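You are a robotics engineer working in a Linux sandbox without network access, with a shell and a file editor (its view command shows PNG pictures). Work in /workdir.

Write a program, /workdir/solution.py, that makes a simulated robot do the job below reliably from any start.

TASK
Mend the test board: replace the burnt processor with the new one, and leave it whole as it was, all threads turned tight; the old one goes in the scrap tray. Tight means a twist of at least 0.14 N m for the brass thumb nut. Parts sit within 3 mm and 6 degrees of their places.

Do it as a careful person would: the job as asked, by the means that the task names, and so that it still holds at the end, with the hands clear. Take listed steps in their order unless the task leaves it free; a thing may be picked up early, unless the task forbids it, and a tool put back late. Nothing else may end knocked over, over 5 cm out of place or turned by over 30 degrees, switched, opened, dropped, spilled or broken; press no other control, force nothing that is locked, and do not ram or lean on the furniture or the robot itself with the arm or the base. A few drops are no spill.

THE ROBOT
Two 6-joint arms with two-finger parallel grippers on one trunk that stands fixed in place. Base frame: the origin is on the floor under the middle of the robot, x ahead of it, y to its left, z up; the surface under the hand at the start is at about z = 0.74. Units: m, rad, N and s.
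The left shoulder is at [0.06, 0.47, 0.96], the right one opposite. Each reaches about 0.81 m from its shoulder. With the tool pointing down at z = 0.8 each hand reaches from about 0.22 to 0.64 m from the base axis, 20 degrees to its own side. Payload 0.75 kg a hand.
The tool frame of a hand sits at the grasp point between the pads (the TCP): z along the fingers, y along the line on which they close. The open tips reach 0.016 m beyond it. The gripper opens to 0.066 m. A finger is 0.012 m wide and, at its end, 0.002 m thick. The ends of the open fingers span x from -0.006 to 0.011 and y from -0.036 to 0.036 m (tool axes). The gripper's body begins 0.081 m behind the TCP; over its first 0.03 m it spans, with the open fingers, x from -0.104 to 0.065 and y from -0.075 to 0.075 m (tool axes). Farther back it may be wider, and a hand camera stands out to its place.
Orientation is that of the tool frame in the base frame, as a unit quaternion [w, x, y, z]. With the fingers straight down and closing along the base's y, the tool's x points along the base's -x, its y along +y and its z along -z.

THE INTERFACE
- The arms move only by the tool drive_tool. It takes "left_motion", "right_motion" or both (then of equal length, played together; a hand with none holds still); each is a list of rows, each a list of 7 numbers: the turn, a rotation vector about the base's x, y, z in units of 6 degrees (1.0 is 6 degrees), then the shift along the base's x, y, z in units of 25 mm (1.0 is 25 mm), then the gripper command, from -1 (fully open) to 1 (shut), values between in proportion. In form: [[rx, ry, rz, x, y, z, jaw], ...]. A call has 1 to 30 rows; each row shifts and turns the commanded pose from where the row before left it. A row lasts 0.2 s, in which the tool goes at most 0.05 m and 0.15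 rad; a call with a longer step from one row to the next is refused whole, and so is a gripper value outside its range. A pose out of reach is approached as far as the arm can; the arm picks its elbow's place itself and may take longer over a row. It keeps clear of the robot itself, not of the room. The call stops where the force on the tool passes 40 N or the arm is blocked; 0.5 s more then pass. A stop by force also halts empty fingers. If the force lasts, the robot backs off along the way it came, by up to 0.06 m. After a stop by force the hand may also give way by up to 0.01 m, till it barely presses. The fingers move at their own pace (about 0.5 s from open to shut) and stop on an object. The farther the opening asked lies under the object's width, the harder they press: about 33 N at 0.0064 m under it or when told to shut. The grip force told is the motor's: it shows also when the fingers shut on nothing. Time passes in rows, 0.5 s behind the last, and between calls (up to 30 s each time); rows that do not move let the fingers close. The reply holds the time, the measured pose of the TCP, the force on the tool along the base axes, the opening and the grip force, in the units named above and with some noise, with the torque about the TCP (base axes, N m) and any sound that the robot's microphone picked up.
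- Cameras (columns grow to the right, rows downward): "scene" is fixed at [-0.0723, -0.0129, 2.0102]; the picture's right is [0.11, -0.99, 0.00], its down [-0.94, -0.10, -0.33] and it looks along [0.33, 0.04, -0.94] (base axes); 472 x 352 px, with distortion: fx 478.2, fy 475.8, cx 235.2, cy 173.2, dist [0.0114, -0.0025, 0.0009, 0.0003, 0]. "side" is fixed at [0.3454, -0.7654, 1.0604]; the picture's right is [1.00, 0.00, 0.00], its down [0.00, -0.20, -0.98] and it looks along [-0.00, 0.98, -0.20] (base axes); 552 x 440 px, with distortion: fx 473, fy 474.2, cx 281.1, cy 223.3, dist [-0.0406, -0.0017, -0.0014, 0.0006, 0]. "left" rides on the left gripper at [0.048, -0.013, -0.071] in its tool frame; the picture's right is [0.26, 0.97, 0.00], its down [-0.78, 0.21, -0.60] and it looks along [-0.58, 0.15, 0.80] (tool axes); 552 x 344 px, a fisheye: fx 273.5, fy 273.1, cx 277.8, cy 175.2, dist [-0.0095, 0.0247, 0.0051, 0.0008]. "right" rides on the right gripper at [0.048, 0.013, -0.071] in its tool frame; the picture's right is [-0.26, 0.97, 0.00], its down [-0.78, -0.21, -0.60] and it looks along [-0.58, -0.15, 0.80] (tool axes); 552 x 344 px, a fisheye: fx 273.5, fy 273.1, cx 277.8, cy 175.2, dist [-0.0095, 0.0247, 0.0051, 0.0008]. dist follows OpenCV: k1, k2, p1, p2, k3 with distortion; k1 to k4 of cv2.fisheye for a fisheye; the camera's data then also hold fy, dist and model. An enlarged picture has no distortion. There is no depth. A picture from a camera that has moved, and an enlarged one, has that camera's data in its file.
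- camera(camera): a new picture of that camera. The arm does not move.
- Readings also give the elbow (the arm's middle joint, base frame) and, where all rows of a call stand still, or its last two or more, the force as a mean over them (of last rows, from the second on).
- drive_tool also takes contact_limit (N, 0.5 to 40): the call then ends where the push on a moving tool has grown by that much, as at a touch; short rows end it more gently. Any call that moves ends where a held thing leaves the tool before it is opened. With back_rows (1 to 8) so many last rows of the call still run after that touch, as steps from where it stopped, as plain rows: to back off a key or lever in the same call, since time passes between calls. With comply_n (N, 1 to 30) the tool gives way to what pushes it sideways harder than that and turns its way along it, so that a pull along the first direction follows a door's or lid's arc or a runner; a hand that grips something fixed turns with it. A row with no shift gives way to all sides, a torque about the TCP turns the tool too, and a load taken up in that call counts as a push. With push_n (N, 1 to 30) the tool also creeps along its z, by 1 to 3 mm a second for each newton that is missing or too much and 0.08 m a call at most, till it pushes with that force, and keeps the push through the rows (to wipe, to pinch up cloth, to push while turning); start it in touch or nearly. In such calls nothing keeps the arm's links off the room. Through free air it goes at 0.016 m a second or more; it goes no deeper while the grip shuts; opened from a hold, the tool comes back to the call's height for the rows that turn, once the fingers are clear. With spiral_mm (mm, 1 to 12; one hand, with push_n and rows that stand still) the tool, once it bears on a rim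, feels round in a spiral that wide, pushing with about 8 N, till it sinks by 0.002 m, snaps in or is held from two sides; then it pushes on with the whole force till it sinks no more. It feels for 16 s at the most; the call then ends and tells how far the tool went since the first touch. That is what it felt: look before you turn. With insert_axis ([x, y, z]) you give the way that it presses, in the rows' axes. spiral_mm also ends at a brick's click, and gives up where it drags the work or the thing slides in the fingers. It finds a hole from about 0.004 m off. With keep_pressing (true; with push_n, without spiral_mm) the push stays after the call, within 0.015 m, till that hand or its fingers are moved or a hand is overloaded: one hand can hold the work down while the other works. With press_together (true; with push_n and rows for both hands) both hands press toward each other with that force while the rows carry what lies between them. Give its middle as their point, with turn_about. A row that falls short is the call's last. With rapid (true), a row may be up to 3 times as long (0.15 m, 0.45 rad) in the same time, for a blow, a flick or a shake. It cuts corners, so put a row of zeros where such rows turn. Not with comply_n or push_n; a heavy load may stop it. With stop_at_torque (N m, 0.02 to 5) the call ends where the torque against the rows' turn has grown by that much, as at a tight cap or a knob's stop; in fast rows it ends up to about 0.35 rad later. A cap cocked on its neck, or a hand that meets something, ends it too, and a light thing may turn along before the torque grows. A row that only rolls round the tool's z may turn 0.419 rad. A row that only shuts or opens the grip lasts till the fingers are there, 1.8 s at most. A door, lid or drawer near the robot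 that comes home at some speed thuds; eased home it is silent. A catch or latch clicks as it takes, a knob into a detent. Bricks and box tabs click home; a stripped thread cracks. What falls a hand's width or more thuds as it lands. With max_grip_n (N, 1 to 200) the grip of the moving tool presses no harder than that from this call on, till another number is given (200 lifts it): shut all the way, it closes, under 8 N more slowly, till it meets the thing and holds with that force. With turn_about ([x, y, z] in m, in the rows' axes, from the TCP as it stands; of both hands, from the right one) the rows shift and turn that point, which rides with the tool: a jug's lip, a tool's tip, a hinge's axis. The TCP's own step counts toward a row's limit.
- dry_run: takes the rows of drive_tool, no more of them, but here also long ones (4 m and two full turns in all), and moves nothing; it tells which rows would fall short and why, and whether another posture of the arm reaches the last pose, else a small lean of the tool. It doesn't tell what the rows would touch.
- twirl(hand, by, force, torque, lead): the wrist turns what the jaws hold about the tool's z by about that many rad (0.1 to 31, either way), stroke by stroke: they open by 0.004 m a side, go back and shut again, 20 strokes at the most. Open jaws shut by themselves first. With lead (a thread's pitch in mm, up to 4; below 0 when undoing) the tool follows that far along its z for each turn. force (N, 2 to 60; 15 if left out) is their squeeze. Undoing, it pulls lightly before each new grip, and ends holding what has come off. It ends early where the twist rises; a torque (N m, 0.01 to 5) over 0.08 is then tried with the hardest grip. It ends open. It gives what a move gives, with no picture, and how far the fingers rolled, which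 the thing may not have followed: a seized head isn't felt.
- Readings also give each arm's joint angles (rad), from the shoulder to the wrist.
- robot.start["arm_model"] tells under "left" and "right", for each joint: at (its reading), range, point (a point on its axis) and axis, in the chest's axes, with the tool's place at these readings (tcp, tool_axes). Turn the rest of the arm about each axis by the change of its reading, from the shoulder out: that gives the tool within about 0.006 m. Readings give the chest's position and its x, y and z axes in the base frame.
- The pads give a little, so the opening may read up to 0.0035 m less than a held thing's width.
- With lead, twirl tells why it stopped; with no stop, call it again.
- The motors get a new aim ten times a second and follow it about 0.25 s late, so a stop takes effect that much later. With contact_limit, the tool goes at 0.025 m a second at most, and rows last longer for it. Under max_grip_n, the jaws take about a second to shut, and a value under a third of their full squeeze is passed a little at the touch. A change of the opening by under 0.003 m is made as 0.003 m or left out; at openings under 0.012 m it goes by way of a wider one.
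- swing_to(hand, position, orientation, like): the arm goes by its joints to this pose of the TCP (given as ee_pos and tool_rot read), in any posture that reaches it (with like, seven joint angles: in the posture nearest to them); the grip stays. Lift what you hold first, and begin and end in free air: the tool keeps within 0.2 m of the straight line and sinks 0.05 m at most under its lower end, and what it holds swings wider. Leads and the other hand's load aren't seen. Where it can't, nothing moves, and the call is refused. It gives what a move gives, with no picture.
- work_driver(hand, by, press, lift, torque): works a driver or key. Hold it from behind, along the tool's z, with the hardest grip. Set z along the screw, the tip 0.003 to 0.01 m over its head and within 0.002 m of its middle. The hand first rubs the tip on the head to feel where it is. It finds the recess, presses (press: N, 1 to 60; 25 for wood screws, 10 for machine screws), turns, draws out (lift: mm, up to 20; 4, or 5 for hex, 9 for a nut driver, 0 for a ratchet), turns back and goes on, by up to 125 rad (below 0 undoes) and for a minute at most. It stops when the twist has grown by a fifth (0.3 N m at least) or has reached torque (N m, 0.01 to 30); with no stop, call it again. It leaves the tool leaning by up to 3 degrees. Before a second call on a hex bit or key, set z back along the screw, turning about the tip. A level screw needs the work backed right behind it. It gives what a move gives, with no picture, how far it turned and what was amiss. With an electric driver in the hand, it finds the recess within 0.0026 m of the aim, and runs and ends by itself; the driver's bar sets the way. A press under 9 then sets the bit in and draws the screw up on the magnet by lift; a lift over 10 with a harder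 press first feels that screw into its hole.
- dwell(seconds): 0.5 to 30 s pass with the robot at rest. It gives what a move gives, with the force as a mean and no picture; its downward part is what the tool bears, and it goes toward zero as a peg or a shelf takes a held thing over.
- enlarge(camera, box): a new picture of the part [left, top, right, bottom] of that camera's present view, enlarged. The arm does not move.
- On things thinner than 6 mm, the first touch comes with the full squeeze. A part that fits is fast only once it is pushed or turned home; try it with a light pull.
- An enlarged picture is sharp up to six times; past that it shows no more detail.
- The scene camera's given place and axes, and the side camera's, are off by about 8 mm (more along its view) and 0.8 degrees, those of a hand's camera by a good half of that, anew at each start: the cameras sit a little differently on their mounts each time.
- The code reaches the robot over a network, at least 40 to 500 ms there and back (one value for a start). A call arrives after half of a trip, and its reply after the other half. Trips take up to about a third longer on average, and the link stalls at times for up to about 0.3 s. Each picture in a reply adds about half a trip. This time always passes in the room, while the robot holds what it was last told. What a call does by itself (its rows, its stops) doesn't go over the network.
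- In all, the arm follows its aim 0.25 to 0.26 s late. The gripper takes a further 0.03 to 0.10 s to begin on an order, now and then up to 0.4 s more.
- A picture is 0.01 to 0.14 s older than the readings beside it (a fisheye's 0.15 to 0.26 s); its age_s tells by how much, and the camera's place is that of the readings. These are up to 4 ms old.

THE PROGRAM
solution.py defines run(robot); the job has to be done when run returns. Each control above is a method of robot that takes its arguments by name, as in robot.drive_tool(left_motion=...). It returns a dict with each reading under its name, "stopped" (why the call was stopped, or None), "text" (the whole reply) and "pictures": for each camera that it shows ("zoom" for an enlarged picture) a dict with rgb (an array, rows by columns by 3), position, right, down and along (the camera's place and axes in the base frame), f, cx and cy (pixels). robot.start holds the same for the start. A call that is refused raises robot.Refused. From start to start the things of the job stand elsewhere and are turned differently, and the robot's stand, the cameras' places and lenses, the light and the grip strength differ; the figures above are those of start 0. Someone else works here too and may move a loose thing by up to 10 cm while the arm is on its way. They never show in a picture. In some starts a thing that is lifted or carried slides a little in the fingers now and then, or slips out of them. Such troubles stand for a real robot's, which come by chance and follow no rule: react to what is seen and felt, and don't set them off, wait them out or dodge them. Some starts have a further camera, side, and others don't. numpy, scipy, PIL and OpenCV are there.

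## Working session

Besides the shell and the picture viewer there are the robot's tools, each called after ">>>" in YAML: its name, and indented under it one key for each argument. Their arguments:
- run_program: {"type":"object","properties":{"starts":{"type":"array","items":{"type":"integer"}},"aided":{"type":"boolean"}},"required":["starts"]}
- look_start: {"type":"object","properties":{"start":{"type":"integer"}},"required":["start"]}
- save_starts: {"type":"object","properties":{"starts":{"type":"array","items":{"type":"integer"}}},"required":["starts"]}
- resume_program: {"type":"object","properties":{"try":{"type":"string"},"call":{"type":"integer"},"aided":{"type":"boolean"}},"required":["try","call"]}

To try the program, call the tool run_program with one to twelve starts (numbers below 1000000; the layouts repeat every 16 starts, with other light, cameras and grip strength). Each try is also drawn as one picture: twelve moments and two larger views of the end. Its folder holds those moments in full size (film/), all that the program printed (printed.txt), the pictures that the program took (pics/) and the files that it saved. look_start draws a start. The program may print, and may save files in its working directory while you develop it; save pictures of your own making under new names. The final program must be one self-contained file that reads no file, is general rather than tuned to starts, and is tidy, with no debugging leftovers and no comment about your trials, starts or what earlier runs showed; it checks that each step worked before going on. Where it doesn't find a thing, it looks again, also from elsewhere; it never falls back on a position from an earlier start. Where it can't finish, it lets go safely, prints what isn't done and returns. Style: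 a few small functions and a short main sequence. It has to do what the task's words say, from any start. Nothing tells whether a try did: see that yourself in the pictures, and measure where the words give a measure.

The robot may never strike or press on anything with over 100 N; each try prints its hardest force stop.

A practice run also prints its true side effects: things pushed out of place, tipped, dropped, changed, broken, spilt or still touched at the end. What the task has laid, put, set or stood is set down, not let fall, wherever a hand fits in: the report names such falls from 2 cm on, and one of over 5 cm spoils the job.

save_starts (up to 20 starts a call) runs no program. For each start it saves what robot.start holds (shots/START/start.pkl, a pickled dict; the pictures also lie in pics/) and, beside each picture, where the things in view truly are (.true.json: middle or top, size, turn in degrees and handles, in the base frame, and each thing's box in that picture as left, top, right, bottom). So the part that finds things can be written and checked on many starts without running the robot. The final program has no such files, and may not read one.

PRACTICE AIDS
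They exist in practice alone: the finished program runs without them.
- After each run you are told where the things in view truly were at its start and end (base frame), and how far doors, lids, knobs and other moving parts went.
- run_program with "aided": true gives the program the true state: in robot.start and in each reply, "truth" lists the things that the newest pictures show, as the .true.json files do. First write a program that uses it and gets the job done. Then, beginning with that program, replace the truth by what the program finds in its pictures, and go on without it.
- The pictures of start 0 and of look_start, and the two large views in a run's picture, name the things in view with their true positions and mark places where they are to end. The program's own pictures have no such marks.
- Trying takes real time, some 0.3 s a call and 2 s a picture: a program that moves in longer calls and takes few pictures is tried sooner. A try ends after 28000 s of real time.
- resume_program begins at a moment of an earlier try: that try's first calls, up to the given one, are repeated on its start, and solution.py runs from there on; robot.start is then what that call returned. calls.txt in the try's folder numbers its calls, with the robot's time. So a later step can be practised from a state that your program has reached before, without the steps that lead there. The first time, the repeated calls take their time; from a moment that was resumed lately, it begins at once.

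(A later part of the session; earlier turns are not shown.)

View /tmp/m.png

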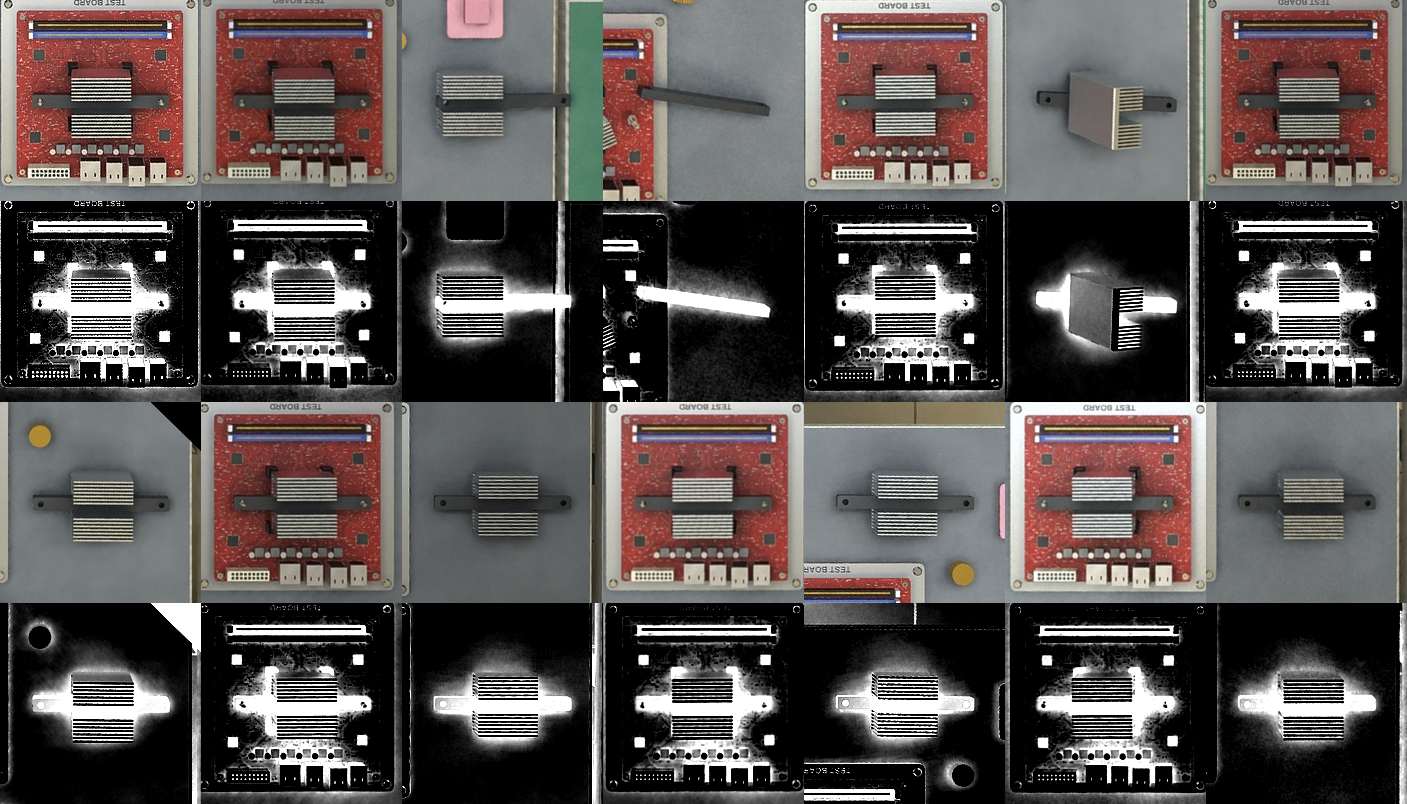

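```bash
cd /workdir && wc -l src/*.py && cat src/a_base.py src/b_view.py
```

```text
  136 src/a_base.py
  244 src/b_view.py
  325 src/c_arm.py
  305 src/d_parts.py
  271 src/e_hand.py
  302 src/f_job.py
  107 src/z_dev.py
 1690 total
"""Replace the burnt processor of the test board.

All places are given in the board's frame: the origin lies under the middle of the socket,
x runs from the memory slots to the ports, y along the clamp bar, and z is the base's height.
The hand cameras track the print on the circuit board, which tells where the hands truly are.
"""
from collections import Counter
from contextlib import suppress
from copy import copy
from itertools import cycle, product

import cv2
import numpy as np
from numpy.linalg import inv, norm
from scipy.ndimage import map_coordinates
from scipy.optimize import least_squares
from scipy.spatial.transform import Rotation

MM = 0.001
DEG = np.pi / 180
TABLE = 0.740
PCB = 0.754
PCB_SIDE = 0.170
TIP = 0.016
OPEN = 0.066
STROKE = 2.9
UP = np.array([0.0, 0, 1])
PLATFORM_FRONT, PLATFORM_TOP, COLUMN = 0.172, 0.832, 0.085


class Trouble(Exception):
    """A step that did not work."""


# ---------------------------------------------------------------- geometry

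def frame(place=(0, 0, 0), turn=(0, 0, 0)):
    pose = np.eye(4)
    pose[:3, :3] = cv2.Rodrigues(np.array(turn, float))[0]
    pose[:3, 3] = place
    return pose


def frame_of_axes(place, axes):
    return frame(place, Rotation.from_matrix(np.transpose(axes)).as_rotvec())


def upright(x, y, z, yaw=0.0):
    return frame((x, y, z), (0, 0, yaw))


def downward(x, y, z, yaw=0.0):
    """The tool with its fingers straight down; at yaw 0 they close along y."""
    return upright(x, y, z, yaw) @ np.diag([-1.0, 1, -1, 1])


def nudged(pose, shift=(0, 0, 0), turn=(0, 0, 0)):
    """The pose shifted, and turned about its own origin, along the fixed axes."""
    moved = frame(turn=turn) @ pose
    moved[:3, 3] = pose[:3, 3] + shift
    return moved


def raised(pose, height, way=UP):
    return nudged(pose, way / way[2] * height)


def at_height(pose, height, way=UP):
    return raised(pose, height - pose[2, 3], way)


def apart(one, other):
    """How far two poses lie apart, seen from above."""
    return norm(one[:2, 3] - other[:2, 3])


def tilt_of(pose):
    return np.arccos(np.clip(pose[2, 2], -1, 1))


def gap(goal, pose):
    """The turn and the shift that lead from pose to goal."""
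    turn = Rotation.from_matrix(goal[:3, :3] @ pose[:3, :3].T).as_rotvec()
    return np.r_[turn, goal[:3, 3] - pose[:3, 3]]


def carry(pose, points):
    return np.asarray(points) @ pose[:3, :3].T + pose[:3, 3]


def yaw_of(pose):
    return np.arctan2(-pose[0, 1], pose[1, 1])


def wrapped(angle, period=2 * np.pi):
    return (angle + period / 2) % period - period / 2


def cuboid(length, width, low, high):
    return np.array([[x * length / 2, y * width / 2, z]
                     for z in (high, low) for x, y in ((1, 1), (-1, 1), (-1, -1), (1, -1))])


def cylinder(radius, low, high):
    angles = np.arange(24) * 15 * DEG
    return np.array([[radius * np.cos(a), radius * np.sin(a), z] for z in (high, low) for a in angles])


def overlap(moving, fixed, margin):
    """How far some convex solids must be raised to pass over others, with a margin sideways."""
    def plan(corners, rim):
        return cv2.convexHull(np.float32(corners[:, None, :2] + cuboid(rim, rim, 0, 0)[:4, :2]).reshape(-1, 2) / MM)

    tops = [(plan(corners, 2 * margin), corners[:, 2].max()) for corners in fixed]
    bottoms = [(plan(corners, 0), corners[:, 2].min()) for corners in moving]
    return max(top - bottom for one, top in tops for other, bottom in bottoms
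               if cv2.intersectConvexConvex(one, other)[0] > 0)


def finger(width, side, length=0.02):
    """The corners of the end of a finger in the tool frame."""
    tip = np.array([[x, y, 16] for x in (-1.5, 8.5) for y in (0, 1.6)]) * MM
    back = np.array([[x, y, -4] for x in (-8.5, 12.4) for y in (1.9, 10.6)]) * MM
    return (np.r_[tip, tip + (back - tip) * length / 0.02] + (0, width / 2, 0)) * (1, side, 1)


def gripper(width):
    """Points on the outer edges of the gripper in the tool frame: fingers, rail, motor, camera and its box."""
    half = width / 2 / MM
    edges = [[(x, half + 2, 16), (4 * x, half + 27, -55), (3 * x, 76, -80), (3 * x, 76, -100), (4 * x, 30, -200)]
             for x in (-7, 7)] + [[(50, 25, -70), (66, 25, -85), (25, 25, -105)],
                                  [(-60, 20, -118), (-97, 20, -98), (-110, 20, -120)]]
    points = np.concatenate([np.linspace(a, b, 6) for edge in edges for a, b in zip(edge, edge[1:])])
    return np.r_[points, points * (1, -1, 1)] * MM


# ---------------------------------------------------------------- pictures

class View:
    """A picture with its lens and its camera's pose."""

    def __init__(self, picture, gain=1.0):
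        self.rgb = (picture["rgb"] * gain).astype(np.float32)
        self.focus = np.array([picture["f"], picture.get("fy", picture["f"])])
        self.centre = np.array([picture["cx"], picture["cy"]])
        self.model = picture.get("model")
        self.dist = picture.get("dist")
        self.pose = frame_of_axes(picture["position"], [picture[a] for a in ("right", "down", "along")])

    def project(self, points, pose=None):
        pose = self.pose if pose is None else pose
        local = (np.asarray(points) - pose[:3, 3]) @ pose[:3, :3]
        k = self.dist
        if self.model == "fisheye":
            radius = norm(local[..., :2], axis=-1, keepdims=True) + 1e-12
            angle = np.arctan2(radius, local[..., 2:])
            flat = local[..., :2] / radius * angle * np.polyval([k[3], k[2], k[1], k[0], 1], angle ** 2)
        else:
            flat = local[..., :2] / np.maximum(local[..., 2:], 1e-4)
            if self.model:
                flat = flat * np.polyval([k[1], k[0], 1], (flat ** 2).sum(-1, keepdims=True))
        return flat * self.focus + self.centre

    def scaled(self, factor):
        view = copy(self)
        view.rgb = cv2.resize(self.rgb, None, fx=factor, fy=factor, interpolation=cv2.INTER_AREA)
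        view.focus, view.centre = self.focus * factor, (self.centre + 0.5) * factor - 0.5
        return view

    def box_round(self, points):
        pixels = self.project(points)
        size = self.rgb.shape[1::-1]
        low = np.clip(pixels.min(0), 0, np.subtract(size, 40))
        return [int(v) for v in (*low, *np.clip(pixels.max(0), low + 40, size))]

    def silhouette(self, bodies):
        """The pixels that convex bodies cover."""
        mask = np.zeros(self.rgb.shape[:2], np.uint8)
        for corners in bodies:
            cv2.fillConvexPoly(mask, cv2.convexHull(np.rint(self.project(corners)).clip(-3000, 3000).astype(np.int32)), 1)
        return mask

    def without(self, mask):
        view = copy(self)
        view.rgb = np.where(mask[..., None], np.float32(np.nan), self.rgb)
        return view

    def flatten(self, grid):
        """The picture as it would lie on a grid of places; black where it shows nothing."""
        pixels = np.clip(self.project(grid), -9, 9999).astype(np.float32)
        return cv2.remap(self.rgb, pixels, None, cv2.INTER_CUBIC)

    def balance(self):
        """The gains that take the colour cast out, by the grey mat round the board."""
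        places = grid(upright(0, 0, TABLE), 0.125, 2 * MM)
        colours = self.flatten(places)
        grey = np.median(colours[(abs(places[..., :2]).max(-1) > 0.1) & colours.any(-1)], 0)
        return grey[1] / grey * (0.96, 1, 1.02)


def grid(pose, half, step):
    """Square-spaced places on the xy plane of a pose; rows run along x."""
    along = np.arange(-round(half / step), round(half / step) + 1) * step
    return carry(pose, np.stack(np.broadcast_arrays(along[:, None], along[None, :], 0.0), -1))


def spacing(places):
    return norm(places[1, 0] - places[0, 0])


def blurred(image, sigma):
    return cv2.GaussianBlur(image.astype(np.float32), (0, 0), sigma)


def redness(rgb):
    return rgb[..., 0] - (rgb[..., 1] + rgb[..., 2]) / 2


def is_red(rgb):
    red, green, blue = np.moveaxis(rgb + 4, -1, 0)
    return (red > 1.25 * green) & (red > 1.15 * blue) & (green < 1.35 * blue)


def blobs(mask, places, bridge=1):
    """The smallest rectangles round the patches of a mask: (pose, length, width, fill)."""
    step = spacing(places)
    mask = cv2.morphologyEx(mask.astype(np.uint8), cv2.MORPH_CLOSE, np.ones((bridge, bridge)))
    found = []
    for contour in cv2.findContours(mask, cv2.RETR_EXTERNAL, cv2.CHAIN_APPROX_SIMPLE)[0]:
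        corners = places[contour[:, 0, 1], contour[:, 0, 0]]
        (x, y), sides, angle = cv2.minAreaRect(corners[:, :2].astype(np.float32))
        if min(sides) > 2 * step:
            yaw = wrapped((angle + 90 * (sides[1] > sides[0])) * DEG, np.pi)
            fill = cv2.contourArea(cv2.convexHull(contour)) * step ** 2 / np.prod(sides)
            found.append((upright(x, y, corners[0, 2], yaw), max(sides) + step, min(sides) + step, fill))
    return found


def trace(score, corners, reach):
    """Points on the hull of corners, with the nearby places where the score falls most steeply."""
    hull = cv2.convexHull(corners.astype(np.float32), returnPoints=False)[:, 0]
    first, second = hull, np.roll(hull, -1)
    lengths = norm(corners[second] - corners[first], axis=1)
    spots = np.linspace(0, lengths.sum(), 200, endpoint=False) + 0.5
    edge = np.minimum(np.searchsorted(np.cumsum(lengths), spots), len(hull) - 1)
    share = (1 - (np.cumsum(lengths)[edge] - spots) / lengths[edge])[:, None]
    mix = np.eye(len(corners))[first[edge]] * (1 - share) + np.eye(len(corners))[second[edge]] * share
    normals = (corners[second] - corners[first])[edge, ::-1] * (1, -1) / lengths[edge, None]
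    steps = np.arange(-reach - 1, reach + 1.1, 0.5)
    probes = (mix @ corners)[:, None] + steps[None, :, None] * normals[:, None]
    profile = map_coordinates(score, [probes[..., 1], probes[..., 0]], order=1, cval=np.nan)
    fall = np.nan_to_num(profile[:, :-2] - profile[:, 2:])
    best = (fall * (1 - 0.5 * (steps[1:-1] / (reach + 1)) ** 2))[:, 1:-1].argmax(1) + 1
    before, peak, after = (fall[np.arange(len(best)), best + d] for d in (-1, 0, 1))
    offset = steps[best + 1] + np.clip((after - before) / (4 * (2 * peak - before - after) + 1e-6), -0.5, 0.5)
    seen = np.isfinite(profile[:, len(steps) // 2])
    sharp = seen & (peak > max(1.0, 0.2 * np.percentile(peak[seen], 70) if seen.any() else 0))
    return mix[sharp], normals[sharp], ((mix @ corners) * normals).sum(1)[sharp] + offset[sharp], seen.sum()


def fit_outlines(scores, shapes, spread, reaches):
    """Fit convex outlines to the edges of score pictures.

    shapes(x) gives the corners in each picture; spread is how far x may lie from zero.
    Returns x and the share of the visible outline that lies on an edge.
    """
    x = np.zeros(len(spread))

    def misses(x):
        return np.concatenate([((mix @ corners) * normals).sum(1) - found
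                               for corners, (mix, normals, found, _) in zip(shapes(x * spread), traces)])

    for reach in reaches:
        traces = [trace(score, corners, reach) for score, corners in zip(scores, shapes(x * spread))]
        soft = max(reach / 4, 0.7)
        x = least_squares(lambda x: np.r_[softened(misses(x), soft), 3 * soft * x], x, max_nfev=12).x
    return x * spread, (abs(misses(x)) < 1.5).sum() / max(sum(t[3] for t in traces), 60)


def softened(misses, scale):
    """Residuals whose squares grow only slowly beyond scale."""
    return np.sign(misses) * scale * np.sqrt(np.log1p((misses / scale) ** 2))


# ---------------------------------------------------------------- the board as a landmark

MAP_STEP = 0.4 * MM
MAP = grid(upright(0, 0, PCB), 0.12, MAP_STEP)
PATCH = 16


def print_of(flat):
    """The fine print of the circuit board in a flattened picture, and where it is seen."""
    seen = cv2.morphologyEx(is_red(blurred(flat, 2.5)).astype(np.uint8), cv2.MORPH_CLOSE, np.ones((7, 7)))
    seen = cv2.erode(seen, np.ones((5, 5)))
    light = np.log(np.maximum(flat[..., 1] + 0.3 * flat[..., 0], 0) + 10)
    return np.clip(blurred(light, 1.0) - blurred(light, 3), -0.15, 0.15) * seen, seen


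def match_print(view, known, reach):
    """Places on the board, and the pixels at which the view shows them."""
    fine, seen = print_of(view.flatten(MAP))
    known = np.pad(known, reach)
    pairs = []
    for row in range(PATCH, len(fine) - PATCH, PATCH):
        for col in range(PATCH, len(fine) - PATCH, PATCH):
            patch = np.s_[row - PATCH:row + PATCH + 1, col - PATCH:col + PATCH + 1]
            if seen[patch].mean() < 0.7:
                continue
            around = known[row - PATCH:row + PATCH + 1 + 2 * reach, col - PATCH:col + PATCH + 1 + 2 * reach]
            likeness = cv2.matchTemplate(around, fine[patch], cv2.TM_CCOEFF_NORMED)
            _, top, _, (j, i) = cv2.minMaxLoc(likeness)
            if top > 0.35 and 0 < min(i, j) and max(i, j) < 2 * reach:
                sides = np.array([likeness[i - 1:i + 2:2, j], likeness[i, j - 1:j + 2:2]])
                peak = (i, j) + (sides[:, 1] - sides[:, 0]) / (4 * top - 2 * sides.sum(1) + 1e-9)
                pairs.append([row, col, *(peak - reach + (row, col))])
    if len(pairs) < 12:
        return None
    pairs = np.array(pairs)
    agree = cv2.findHomography(pairs[:, :2], pairs[:, 2:], cv2.RANSAC, 1 + reach / 60, maxIters=8000)[1]
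    if agree is None or agree.sum() < 12:
        return None
    shown, true = (MAP[0, 0] + np.c_[p, np.zeros(len(p))] * MAP_STEP
                   for p in np.hsplit(pairs[agree[:, 0] > 0], 2))
    return true, view.project(shown)


class Bench:
    """The fixed camera, tied to the board, the map of the board's print, and the loose parts."""

    def __init__(self, robot):
        self.robot = robot
        self.base = self.shift = np.eye(4)
        self.overview = self.known = self.gain = None
        self.parts = []

    def map_board(self):
        self.overview = View(self.robot.camera(camera="scene")["pictures"]["scene"])
        self.base = self.shift = inv(self.outline_board())
        self.overview.pose = self.shift @ self.overview.pose
        self.gain = self.overview.balance()
        self.align()
        quarters = [self.zoom(carry(upright(x, y, PCB), cuboid(0.1, 0.1, 0, 0)))
                    for x in (-0.042, 0.042) for y in (-0.042, 0.042)]
        prints, seen = zip(*(print_of(view.flatten(MAP)) for view in quarters))
        self.known = (sum(prints) / np.maximum(sum(seen), 1)).astype(np.float32)

    def zoom(self, points):
        reply = self.robot.enlarge(camera="scene", box=self.overview.box_round(points))
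        view = View(reply["pictures"]["zoom"], self.gain)
        view.pose = self.shift @ view.pose
        return view

    def outline_board(self):
        places = grid(upright(0.45, 0, PCB), 0.6, 2.5 * MM)
        reds = blobs(is_red(self.overview.flatten(places)), places, bridge=7)
        squares = [(abs(length - PCB_SIDE) + abs(width - PCB_SIDE) + 0.03 * (1 - fill), pose)
                   for pose, length, width, fill in reds]
        miss, pose = min(squares, key=lambda s: s[0], default=(1, None))
        if miss > 0.04:
            raise Trouble("the test board is not in sight")
        return upright(pose[0, 3], pose[1, 3], 0, wrapped(yaw_of(pose), np.pi / 2))

    def align(self):
        """Correct the camera's pose so that the circuit board's outline fits."""
        slab = cuboid(PCB_SIDE, PCB_SIDE, -1.6 * MM, 0)
        view = self.zoom(carry(upright(0, 0, PCB), slab * 1.12))

        def lying(x):
            return frame(x[:3] + (0, 0, PCB), x[3:])

        x, match = fit_outlines([blurred(redness(view.rgb), 0.8)], lambda x: [view.project(carry(lying(x), slab))],
                                np.array([0.01, 0.01, 0.02, 0.01, 0.01, 0.05]), (10, 5, 3, 2))
        if match < 0.6:
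            raise Trouble("the outline of the test board is hidden")
        correction = upright(0, 0, PCB) @ inv(lying(x))
        self.shift = correction @ self.shift
        self.overview.pose = correction @ self.overview.pose
```

```bash
cd /workdir && cat src/c_arm.py
```

```text
# ---------------------------------------------------------------- the arms

JOINTS = [0, 1, 3, 4, 5, 6]
STRAIGHT_ELBOW = 0.196
STEADY_ELBOW = 0.65  # stretched farther than this, the arm follows its command badly


class Arm:
    """One arm: its joints' readings, their errors, and moves that allow for friction."""

    def __init__(self, robot, side, bench):
        self.robot, self.side, self.bench = robot, side, bench
        self.sign = 1 if side == "left" else -1
        model, chest = robot.start["arm_model"][side], np.array(robot.start["chest position"])
        self.mirror = np.array([self.sign, 1, 1, self.sign, 1, self.sign])
        self.zero = np.array(model["at"])[JOINTS] * self.mirror
        self.points = np.array(model["point"])[JOINTS] + chest
        self.axes = np.array([a / norm(a) for a in np.array(model["axis"])[JOINTS]]) * self.mirror[:, None]
        self.limits = np.array(model["range"])[JOINTS] + np.outer([5, 1, 5, 5, 5, 6], (0.01, -0.01))
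        self.limits[2, 0] = STEADY_ELBOW
        self.home = frame_of_axes(model["tcp"] + chest, model["tool_axes"])
        self.lens = View(robot.start["pictures"][side])
        self.mount = inv(self.home) @ self.lens.pose
        self.gain = 1.0
        self.error = np.zeros(15)
        self.doubt = np.diag(np.r_[np.array([1.2, 1.2, 1.5, 2.5, 2.5, 4]) * DEG, np.array([20, 20, 4]) * MM,
                                   np.array([1.5, 1, 0.01]) * MM, np.array([0.5, 0.5, 0.01]) * DEG] ** 2)
        self.aim = None
        self.bias = np.zeros((2, 6))
        self.opening = OPEN
        self.read(robot.start)
        self.last_seen = self.joints
        self.ready = False

    def read(self, reply):
        self.reply = reply
        self.width = reply[self.side + "_grip_width"]
        turn = Rotation.from_quat(np.roll(reply[self.side + "_tool_rot"], -1)).as_rotvec()
        self.joints = self.descend_on(frame(reply[self.side + "_ee_pos"], turn),
                                      np.array(reply[self.side + "_joint angles"])[JOINTS] * self.mirror)[0]

    def chain(self, joints):
        """The tool's pose in the base frame, and how it turns and shifts with each joint."""
        pose, axes, points = np.eye(4), [], []
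        for axis, point, angle in zip(self.axes, self.points, joints - self.zero):
            axes.append(pose[:3, :3] @ axis)
            points.append(carry(pose, point))
            link = frame(turn=axis * angle)
            link[:3, 3] = point - link[:3, :3] @ point
            pose = pose @ link
        pose = pose @ self.home
        return pose, np.c_[axes, np.cross(axes, pose[:3, 3] - points)].T

    def pose(self, joints=None, error=None):
        """Where the tool truly is, in the board's frame."""
        joints = self.joints if joints is None else joints
        error = self.error if error is None else error
        flange = self.bench.base @ self.chain(joints + error[:6])[0]
        return nudged(flange, error[6:9]) @ frame(error[9:12], error[12:])

    def descend_on(self, goal, joints):
        """Joint angles that bring the chain to a pose in the base frame, and the miss that is left."""
        for _ in range(25):
            pose, jacobian = self.chain(joints)
            miss = gap(goal, pose)
            if norm(miss) < 2e-6:
                break
            step = np.linalg.solve(jacobian.T @ jacobian + 1e-5 * np.eye(6), jacobian.T @ miss)
            joints = joints + step / max(1, abs(step[:5]).max() / 0.4)
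            joints[2] = max(joints[2], STRAIGHT_ELBOW + 0.05)
        return joints, norm(miss)

    def exact(self, goal):
        """The readings at which the tool truly has this pose, or None if it is out of reach."""
        goal = inv(self.bench.base) @ nudged(goal @ inv(frame(self.error[9:12], self.error[12:])), -self.error[6:9])
        offset = goal[:2, 3] - self.points[0, :2]
        joints, miss = self.descend_on(goal, np.array([-np.arctan2(offset[1], offset[0]), 0.5, 1.4, 0, 1.3, 0]))
        joints -= self.error[:6]
        joints[5] = np.clip(wrapped(joints[5]), *self.limits[5])
        inside = (joints >= self.limits[:, 0]).all() and (joints <= self.limits[:, 1]).all()
        return joints if inside and miss < 1e-4 else None

    def distance(self, places):
        return norm((places - carry(self.bench.base, self.points[0]))[..., :2], axis=-1)

    def outward(self, pose):
        away = pose[:3, 3] - carry(self.bench.base, self.points[0])
        return away * (1, 1, 0) / norm(away[:2])

    def leaning(self, goal, lean, depth=TIP):
        """The goal, leaning outward about the point that lies so deep beyond the TCP."""
        pivot = frame((0, 0, depth))
        return nudged(goal @ pivot, turn=np.cross(self.outward(goal), (0, 0, lean))) @ inv(pivot)

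    def lean_for(self, goal, depth=TIP):
        """The least lean with which the goal is within reach."""
        def reaches(lean):
            return self.exact(self.leaning(goal, lean, depth)) is not None

        least, most = 0.0, next(filter(reaches, np.radians([0, 1, 4, 10, 20, 30, 40])), np.inf)
        while 0.05 * DEG < most - least < np.inf:
            lean = (least + most) / 2
            least, most = (least, lean) if reaches(lean) else (lean, most)
        return most

    def reaching(self, goal, depth=TIP):
        lean = self.lean_for(goal, depth)
        if lean == np.inf:
            raise Trouble(f"the {self.side} arm does not reach its goal")
        return self.leaning(goal, lean, depth)

    def clearance(self, pose, width):
        """How far the gripper stays from the arm's column and the platform on which it stands."""
        points = carry(pose, gripper(width))
        x, _, z = carry(inv(self.bench.base), points).T
        return np.minimum(np.maximum(x - PLATFORM_FRONT, z - PLATFORM_TOP), self.distance(points) - COLUMN).min()

    def at_ease(self, pose, width):
        """Whether a pose is clear of the platform and the board, and the wrist is neither straight nor at its stop."""
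        joints, points = self.exact(pose), carry(pose, gripper(width))
        return (joints is not None and joints[2] < 2.7 and joints[4] > 0.4 and abs(joints[5]) < STROKE
                and self.clearance(pose, width) > 0.012 and (points[abs(points[:, :2]).max(1) < 0.09, 2] > 0.815).all())

    def solve(self, goal):
        return self.exact(self.reaching(goal))

    def lead(self, joints, way=0):
        """The command at which the joints come to rest at these angles, when they arrive going this way."""
        reach = norm(self.chain(joints)[0][:2, 3] - self.points[0, :2])
        back, forth = self.bias + 1e-3 * np.array([[-2.2, -72 * reach, -13, -2.2, -3.8, -3],
                                                   [2.2, -8 * reach, 0, 2.2, 3.8, 3]])
        return joints + (back + forth) / 2 + way * (forth - back) / 2

    def swing(self, aim):
        """Go by the joints; unlike the rows, this names the command outright."""
        pose = self.chain(aim)[0]
        self.read(self.robot.swing_to(hand=self.side, position=pose[:3, 3].tolist(),
                                      orientation=np.roll(Rotation.from_matrix(pose[:3, :3]).as_quat(), 1).tolist(),
                                      like=np.insert(aim * self.mirror, 2, 0).tolist()))
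        self.aim = self.joints if self.reply["stopped"] else aim

    def settle(self):
        """Aim anew at where the arm is."""
        self.swing(self.lead(self.joints))

    def drive(self, aims):
        """Send joint commands as rows."""
        jaw = float(np.clip(1 - 2 * self.opening / OPEN, -1, 1))
        poses = [self.chain(aim)[0] for aim in (self.aim, *aims)]
        steps = [gap(after, before) / np.repeat([6 * DEG, 0.025], 3) for before, after in zip(poses, poses[1:])]
        rows = []
        for step, before, after in zip(steps, (self.aim, *aims), aims):
            count = int(max(norm(step[:3]) / (1.4 if (after - before)[:5].any() else 3.8), norm(step[3:]) / 1.9)) + 1
            rows += [[*(step / count).tolist(), jaw]] * count
        for first in range(0, len(rows), 30):
            self.read(self.robot.drive_tool(**{self.side + "_motion": rows[first:first + 30]}))
            stopped = self.reply["stopped"]
            if stopped:
                self.aim = self.joints
                self.settle()
                raise Trouble(stopped)
        self.aim = aims[-1]

    def play(self, path):
        """Drive through joint waypoints, each joint aimed past its point by what its friction holds back."""
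        at, way, aims = self.joints, np.zeros(6), []
        for joints in path:
            moving = abs(joints - at) > 0.0006
            way, at = np.where(moving, np.sign(joints - at), way), np.where(moving, joints, at)
            aims.append(self.lead(joints, way))
        self.drive(aims)

    def line(self, goal, stride):
        """Poses along a straight line from here to the goal."""
        start, end = self.pose(), self.solve(goal)
        shift = goal[:3, 3] - start[:3, 3]
        count = int(max(norm(shift) / stride, abs(end - self.joints).max() / min(5 * stride, 0.1)) + 1)
        poses = []
        for share in np.arange(count) / count:
            poses.append(self.pose(self.joints + share * (end - self.joints)))
            poses[-1][:3, 3] = start[:3, 3] + share * shift
        return poses + [goal]

    def move(self, goal, stride=0.02):
        self.play([self.solve(pose) for pose in self.line(goal, stride)[1:]])

    def travel(self, goal, stride=0.03):
        """A long move; its rows let the command drift, so it is named anew at the end."""
        self.move(goal, stride)
        self.settle()

    def grip(self, opening):
        self.opening = opening
        self.drive([self.aim])

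    def roll(self, angle, step=0.35):
        """Turn the last joint alone to this angle."""
        count = int(abs(angle - self.aim[5]) / step) + 1
        self.drive(np.linspace(self.aim, np.r_[self.aim[:5], angle], count + 1)[1:])

    def relax(self, share=0.3):
        """Bring the command of the three big joints back within their friction, so that they neither press nor creep."""
        low, high = (self.lead(self.joints, way * np.array([1, share, 0.8, 0, 0, 0])) for way in (-1, 1))
        aim = np.r_[np.clip(self.aim, low, high)[:3], self.aim[3:]]
        if abs(aim - self.aim).max() > 0.003:
            self.drive([aim])

    def trim(self, goal, across=0.6 * MM, up=2 * MM):
        """Take up what friction has left of a move, by the elbow and the wrist alone unless that tilts the tool."""
        end = self.solve(goal)
        goal = self.pose(end)
        self.relax()
        for _ in range(12):
            miss = gap(goal, self.pose())
            step = self.steering(miss, abs(miss[5]) > up)
            if norm(gap(goal, self.pose(self.joints + step))[:3]) > 1.3 * DEG:
                change = end - self.joints
                self.play([end])
                self.bias += 0.4 * np.clip(end - self.joints, -0.008, 0.008) * [change < -0.002, change > 0.002]
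                self.relax()
            elif norm(miss[3:5]) < across and abs(miss[5]) <= up:
                return
            else:
                self.drive([self.aim + 0.8 * step])
            if abs(self.aim - self.joints)[3:5].max() > 0.045:
                raise Trouble(f"the {self.side} hand is held back")

    def steering(self, miss, with_height=False):
        """The turns of the wrist's joints that take up a miss sideways, and of the elbow for the height."""
        first, last = (2, 6) if with_height else (3, 5)
        jacobian = self.chain(self.joints)[1][2:last, first:]
        return np.r_[np.zeros(first), np.linalg.solve(jacobian, (miss * (0, 0, 0.5, 1, 1, 1))[2:last])]

    def sink(self, goal, way=UP, press=3 * MM):
        """Go down along a line toward a pose in short steps, until it is reached or the hand bears on something."""
        plan, steer, lags = self.joints, np.zeros(6), [0.0, 0.0]
        while self.pose()[2, 3] > goal[2, 3] + MM:
            lag, height = lags[-1] - np.median(lags), self.pose()[2, 3]
            if lag > 3 * press or lag > press and self.reply[self.side + "_force"][2] > 5:
                return
            step = np.linalg.solve(self.chain(plan)[1], np.r_[0, 0, 0, -2 * MM * way / way[2]])
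            plan = plan + step
            self.drive([self.lead(plan, np.sign(np.round(step / 0.0006))) + steer])
            lags.append(self.pose()[2, 3] - self.pose(plan)[2, 3])
            if self.pose()[2, 3] < height - MM:
                steer += 0.7 * self.steering(gap(at_height(goal, self.pose()[2, 3], way), self.pose()))
            else:
                steer[3:] -= step[3:]

    def snap(self, box=None):
        """A picture from the hand, whole or enlarged, placed by the arm's present error."""
        if box is None:
            view = View(self.robot.camera(camera=self.side)["pictures"][self.side], self.gain)
        else:
            view = View(self.robot.enlarge(camera=self.side, box=box)["pictures"]["zoom"], self.gain)
        view.pose = self.pose() @ self.mount
        return view

    def box_round(self, points):
        self.lens.pose = self.pose() @ self.mount
        return self.lens.box_round(points)

    def locate(self):
        """Correct the arm's error by the board's print; tells whether the print was seen."""
        self.read(self.robot.dwell(seconds=0.5))
        box = self.box_round(carry(upright(0, 0, PCB), cuboid(0.19, 0.19, 0, 0)))
        view = self.snap(box if max(box[2] - box[0], box[3] - box[1]) < 260 else None)
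        travel = np.minimum(abs(self.joints - self.last_seen), 1.0)
        drift = 0.001 + 0.006 * travel[:5].max() + 0.005 * travel
        self.doubt += np.diag(np.r_[drift, [0.2 * MM] * 3, np.zeros(6)] ** 2)
        self.last_seen = self.joints
        weight, start = np.linalg.cholesky(inv(self.doubt)).T, self.error
        pixel = view.focus[0] / self.lens.focus[0]
        for reach in (90 if self.doubt[6, 6] > 2e-4 else 30, 8, 3):
            pairs = match_print(view, self.bench.known, reach)
            if pairs is None:
                self.error = start
                return False
            fit = least_squares(lambda error: np.r_[
                softened((view.project(pairs[0], self.pose(error=error) @ self.mount) - pairs[1]).ravel() / pixel, 0.5) / 0.6,
                weight @ (error - start)], self.error, x_scale=0.01)
            self.error = fit.x
            view.pose = self.pose() @ self.mount
        self.doubt = inv(fit.jac.T @ fit.jac)
        return True

    def find_fingers(self):
        """Learn how the camera sits on the hand from the fingertips' outline at two openings."""
        shots = []
        for opening in (0.02, 0.055):
            self.grip(opening)
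            view = self.snap([150, 40, 400, 240])
            shots += [(view, finger(self.width, side)) for side in (-1, 1)]
        scores = [-blurred(view.rgb.max(-1), 1.0) for view, _ in shots]

        def shapes(x):
            return [view.project(corners, frame(x[:3], x[3:]) @ self.mount) for view, corners in shots]

        x, match = fit_outlines(scores, shapes, np.r_[[5 * MM] * 3, [0.15 * DEG] * 3], (45, 30, 20, 12, 6, 3, 2))
        if match > 0.45:
            self.mount = frame(x[:3], x[3:]) @ self.mount
        return match > 0.45

    def resting_place(self):
        return self.bench.base @ downward(0.3, 0.52 * self.sign, 1.02)

    def calibrate(self):
        """Tie the camera to the fingers, and the joints' readings to the board."""
        shoulder = carry(self.bench.base, self.points[0])[:2]
        facing = np.arctan2(-shoulder[1], -shoulder[0])

        def look_from(distance, height, turn):
            x, y = shoulder * max(distance / norm(shoulder), 1 - 0.56 / norm(shoulder))
            self.travel(downward(x, y, height, facing + turn))
            return True

        if not any(look_from(distance, 0.88, 0) and self.find_fingers() for distance in (0.22, 0.17, 0.27)):
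            raise Trouble(f"the {self.side} camera does not see its fingers")
        self.opening = OPEN
        if not any([look_from(0.035, 0.91, turn) and self.locate() for turn in (0, -1.5, 1.5)]):
            raise Trouble(f"the {self.side} camera does not see the board")
        self.gain = self.gain * self.snap().balance()
        self.ready = True
```

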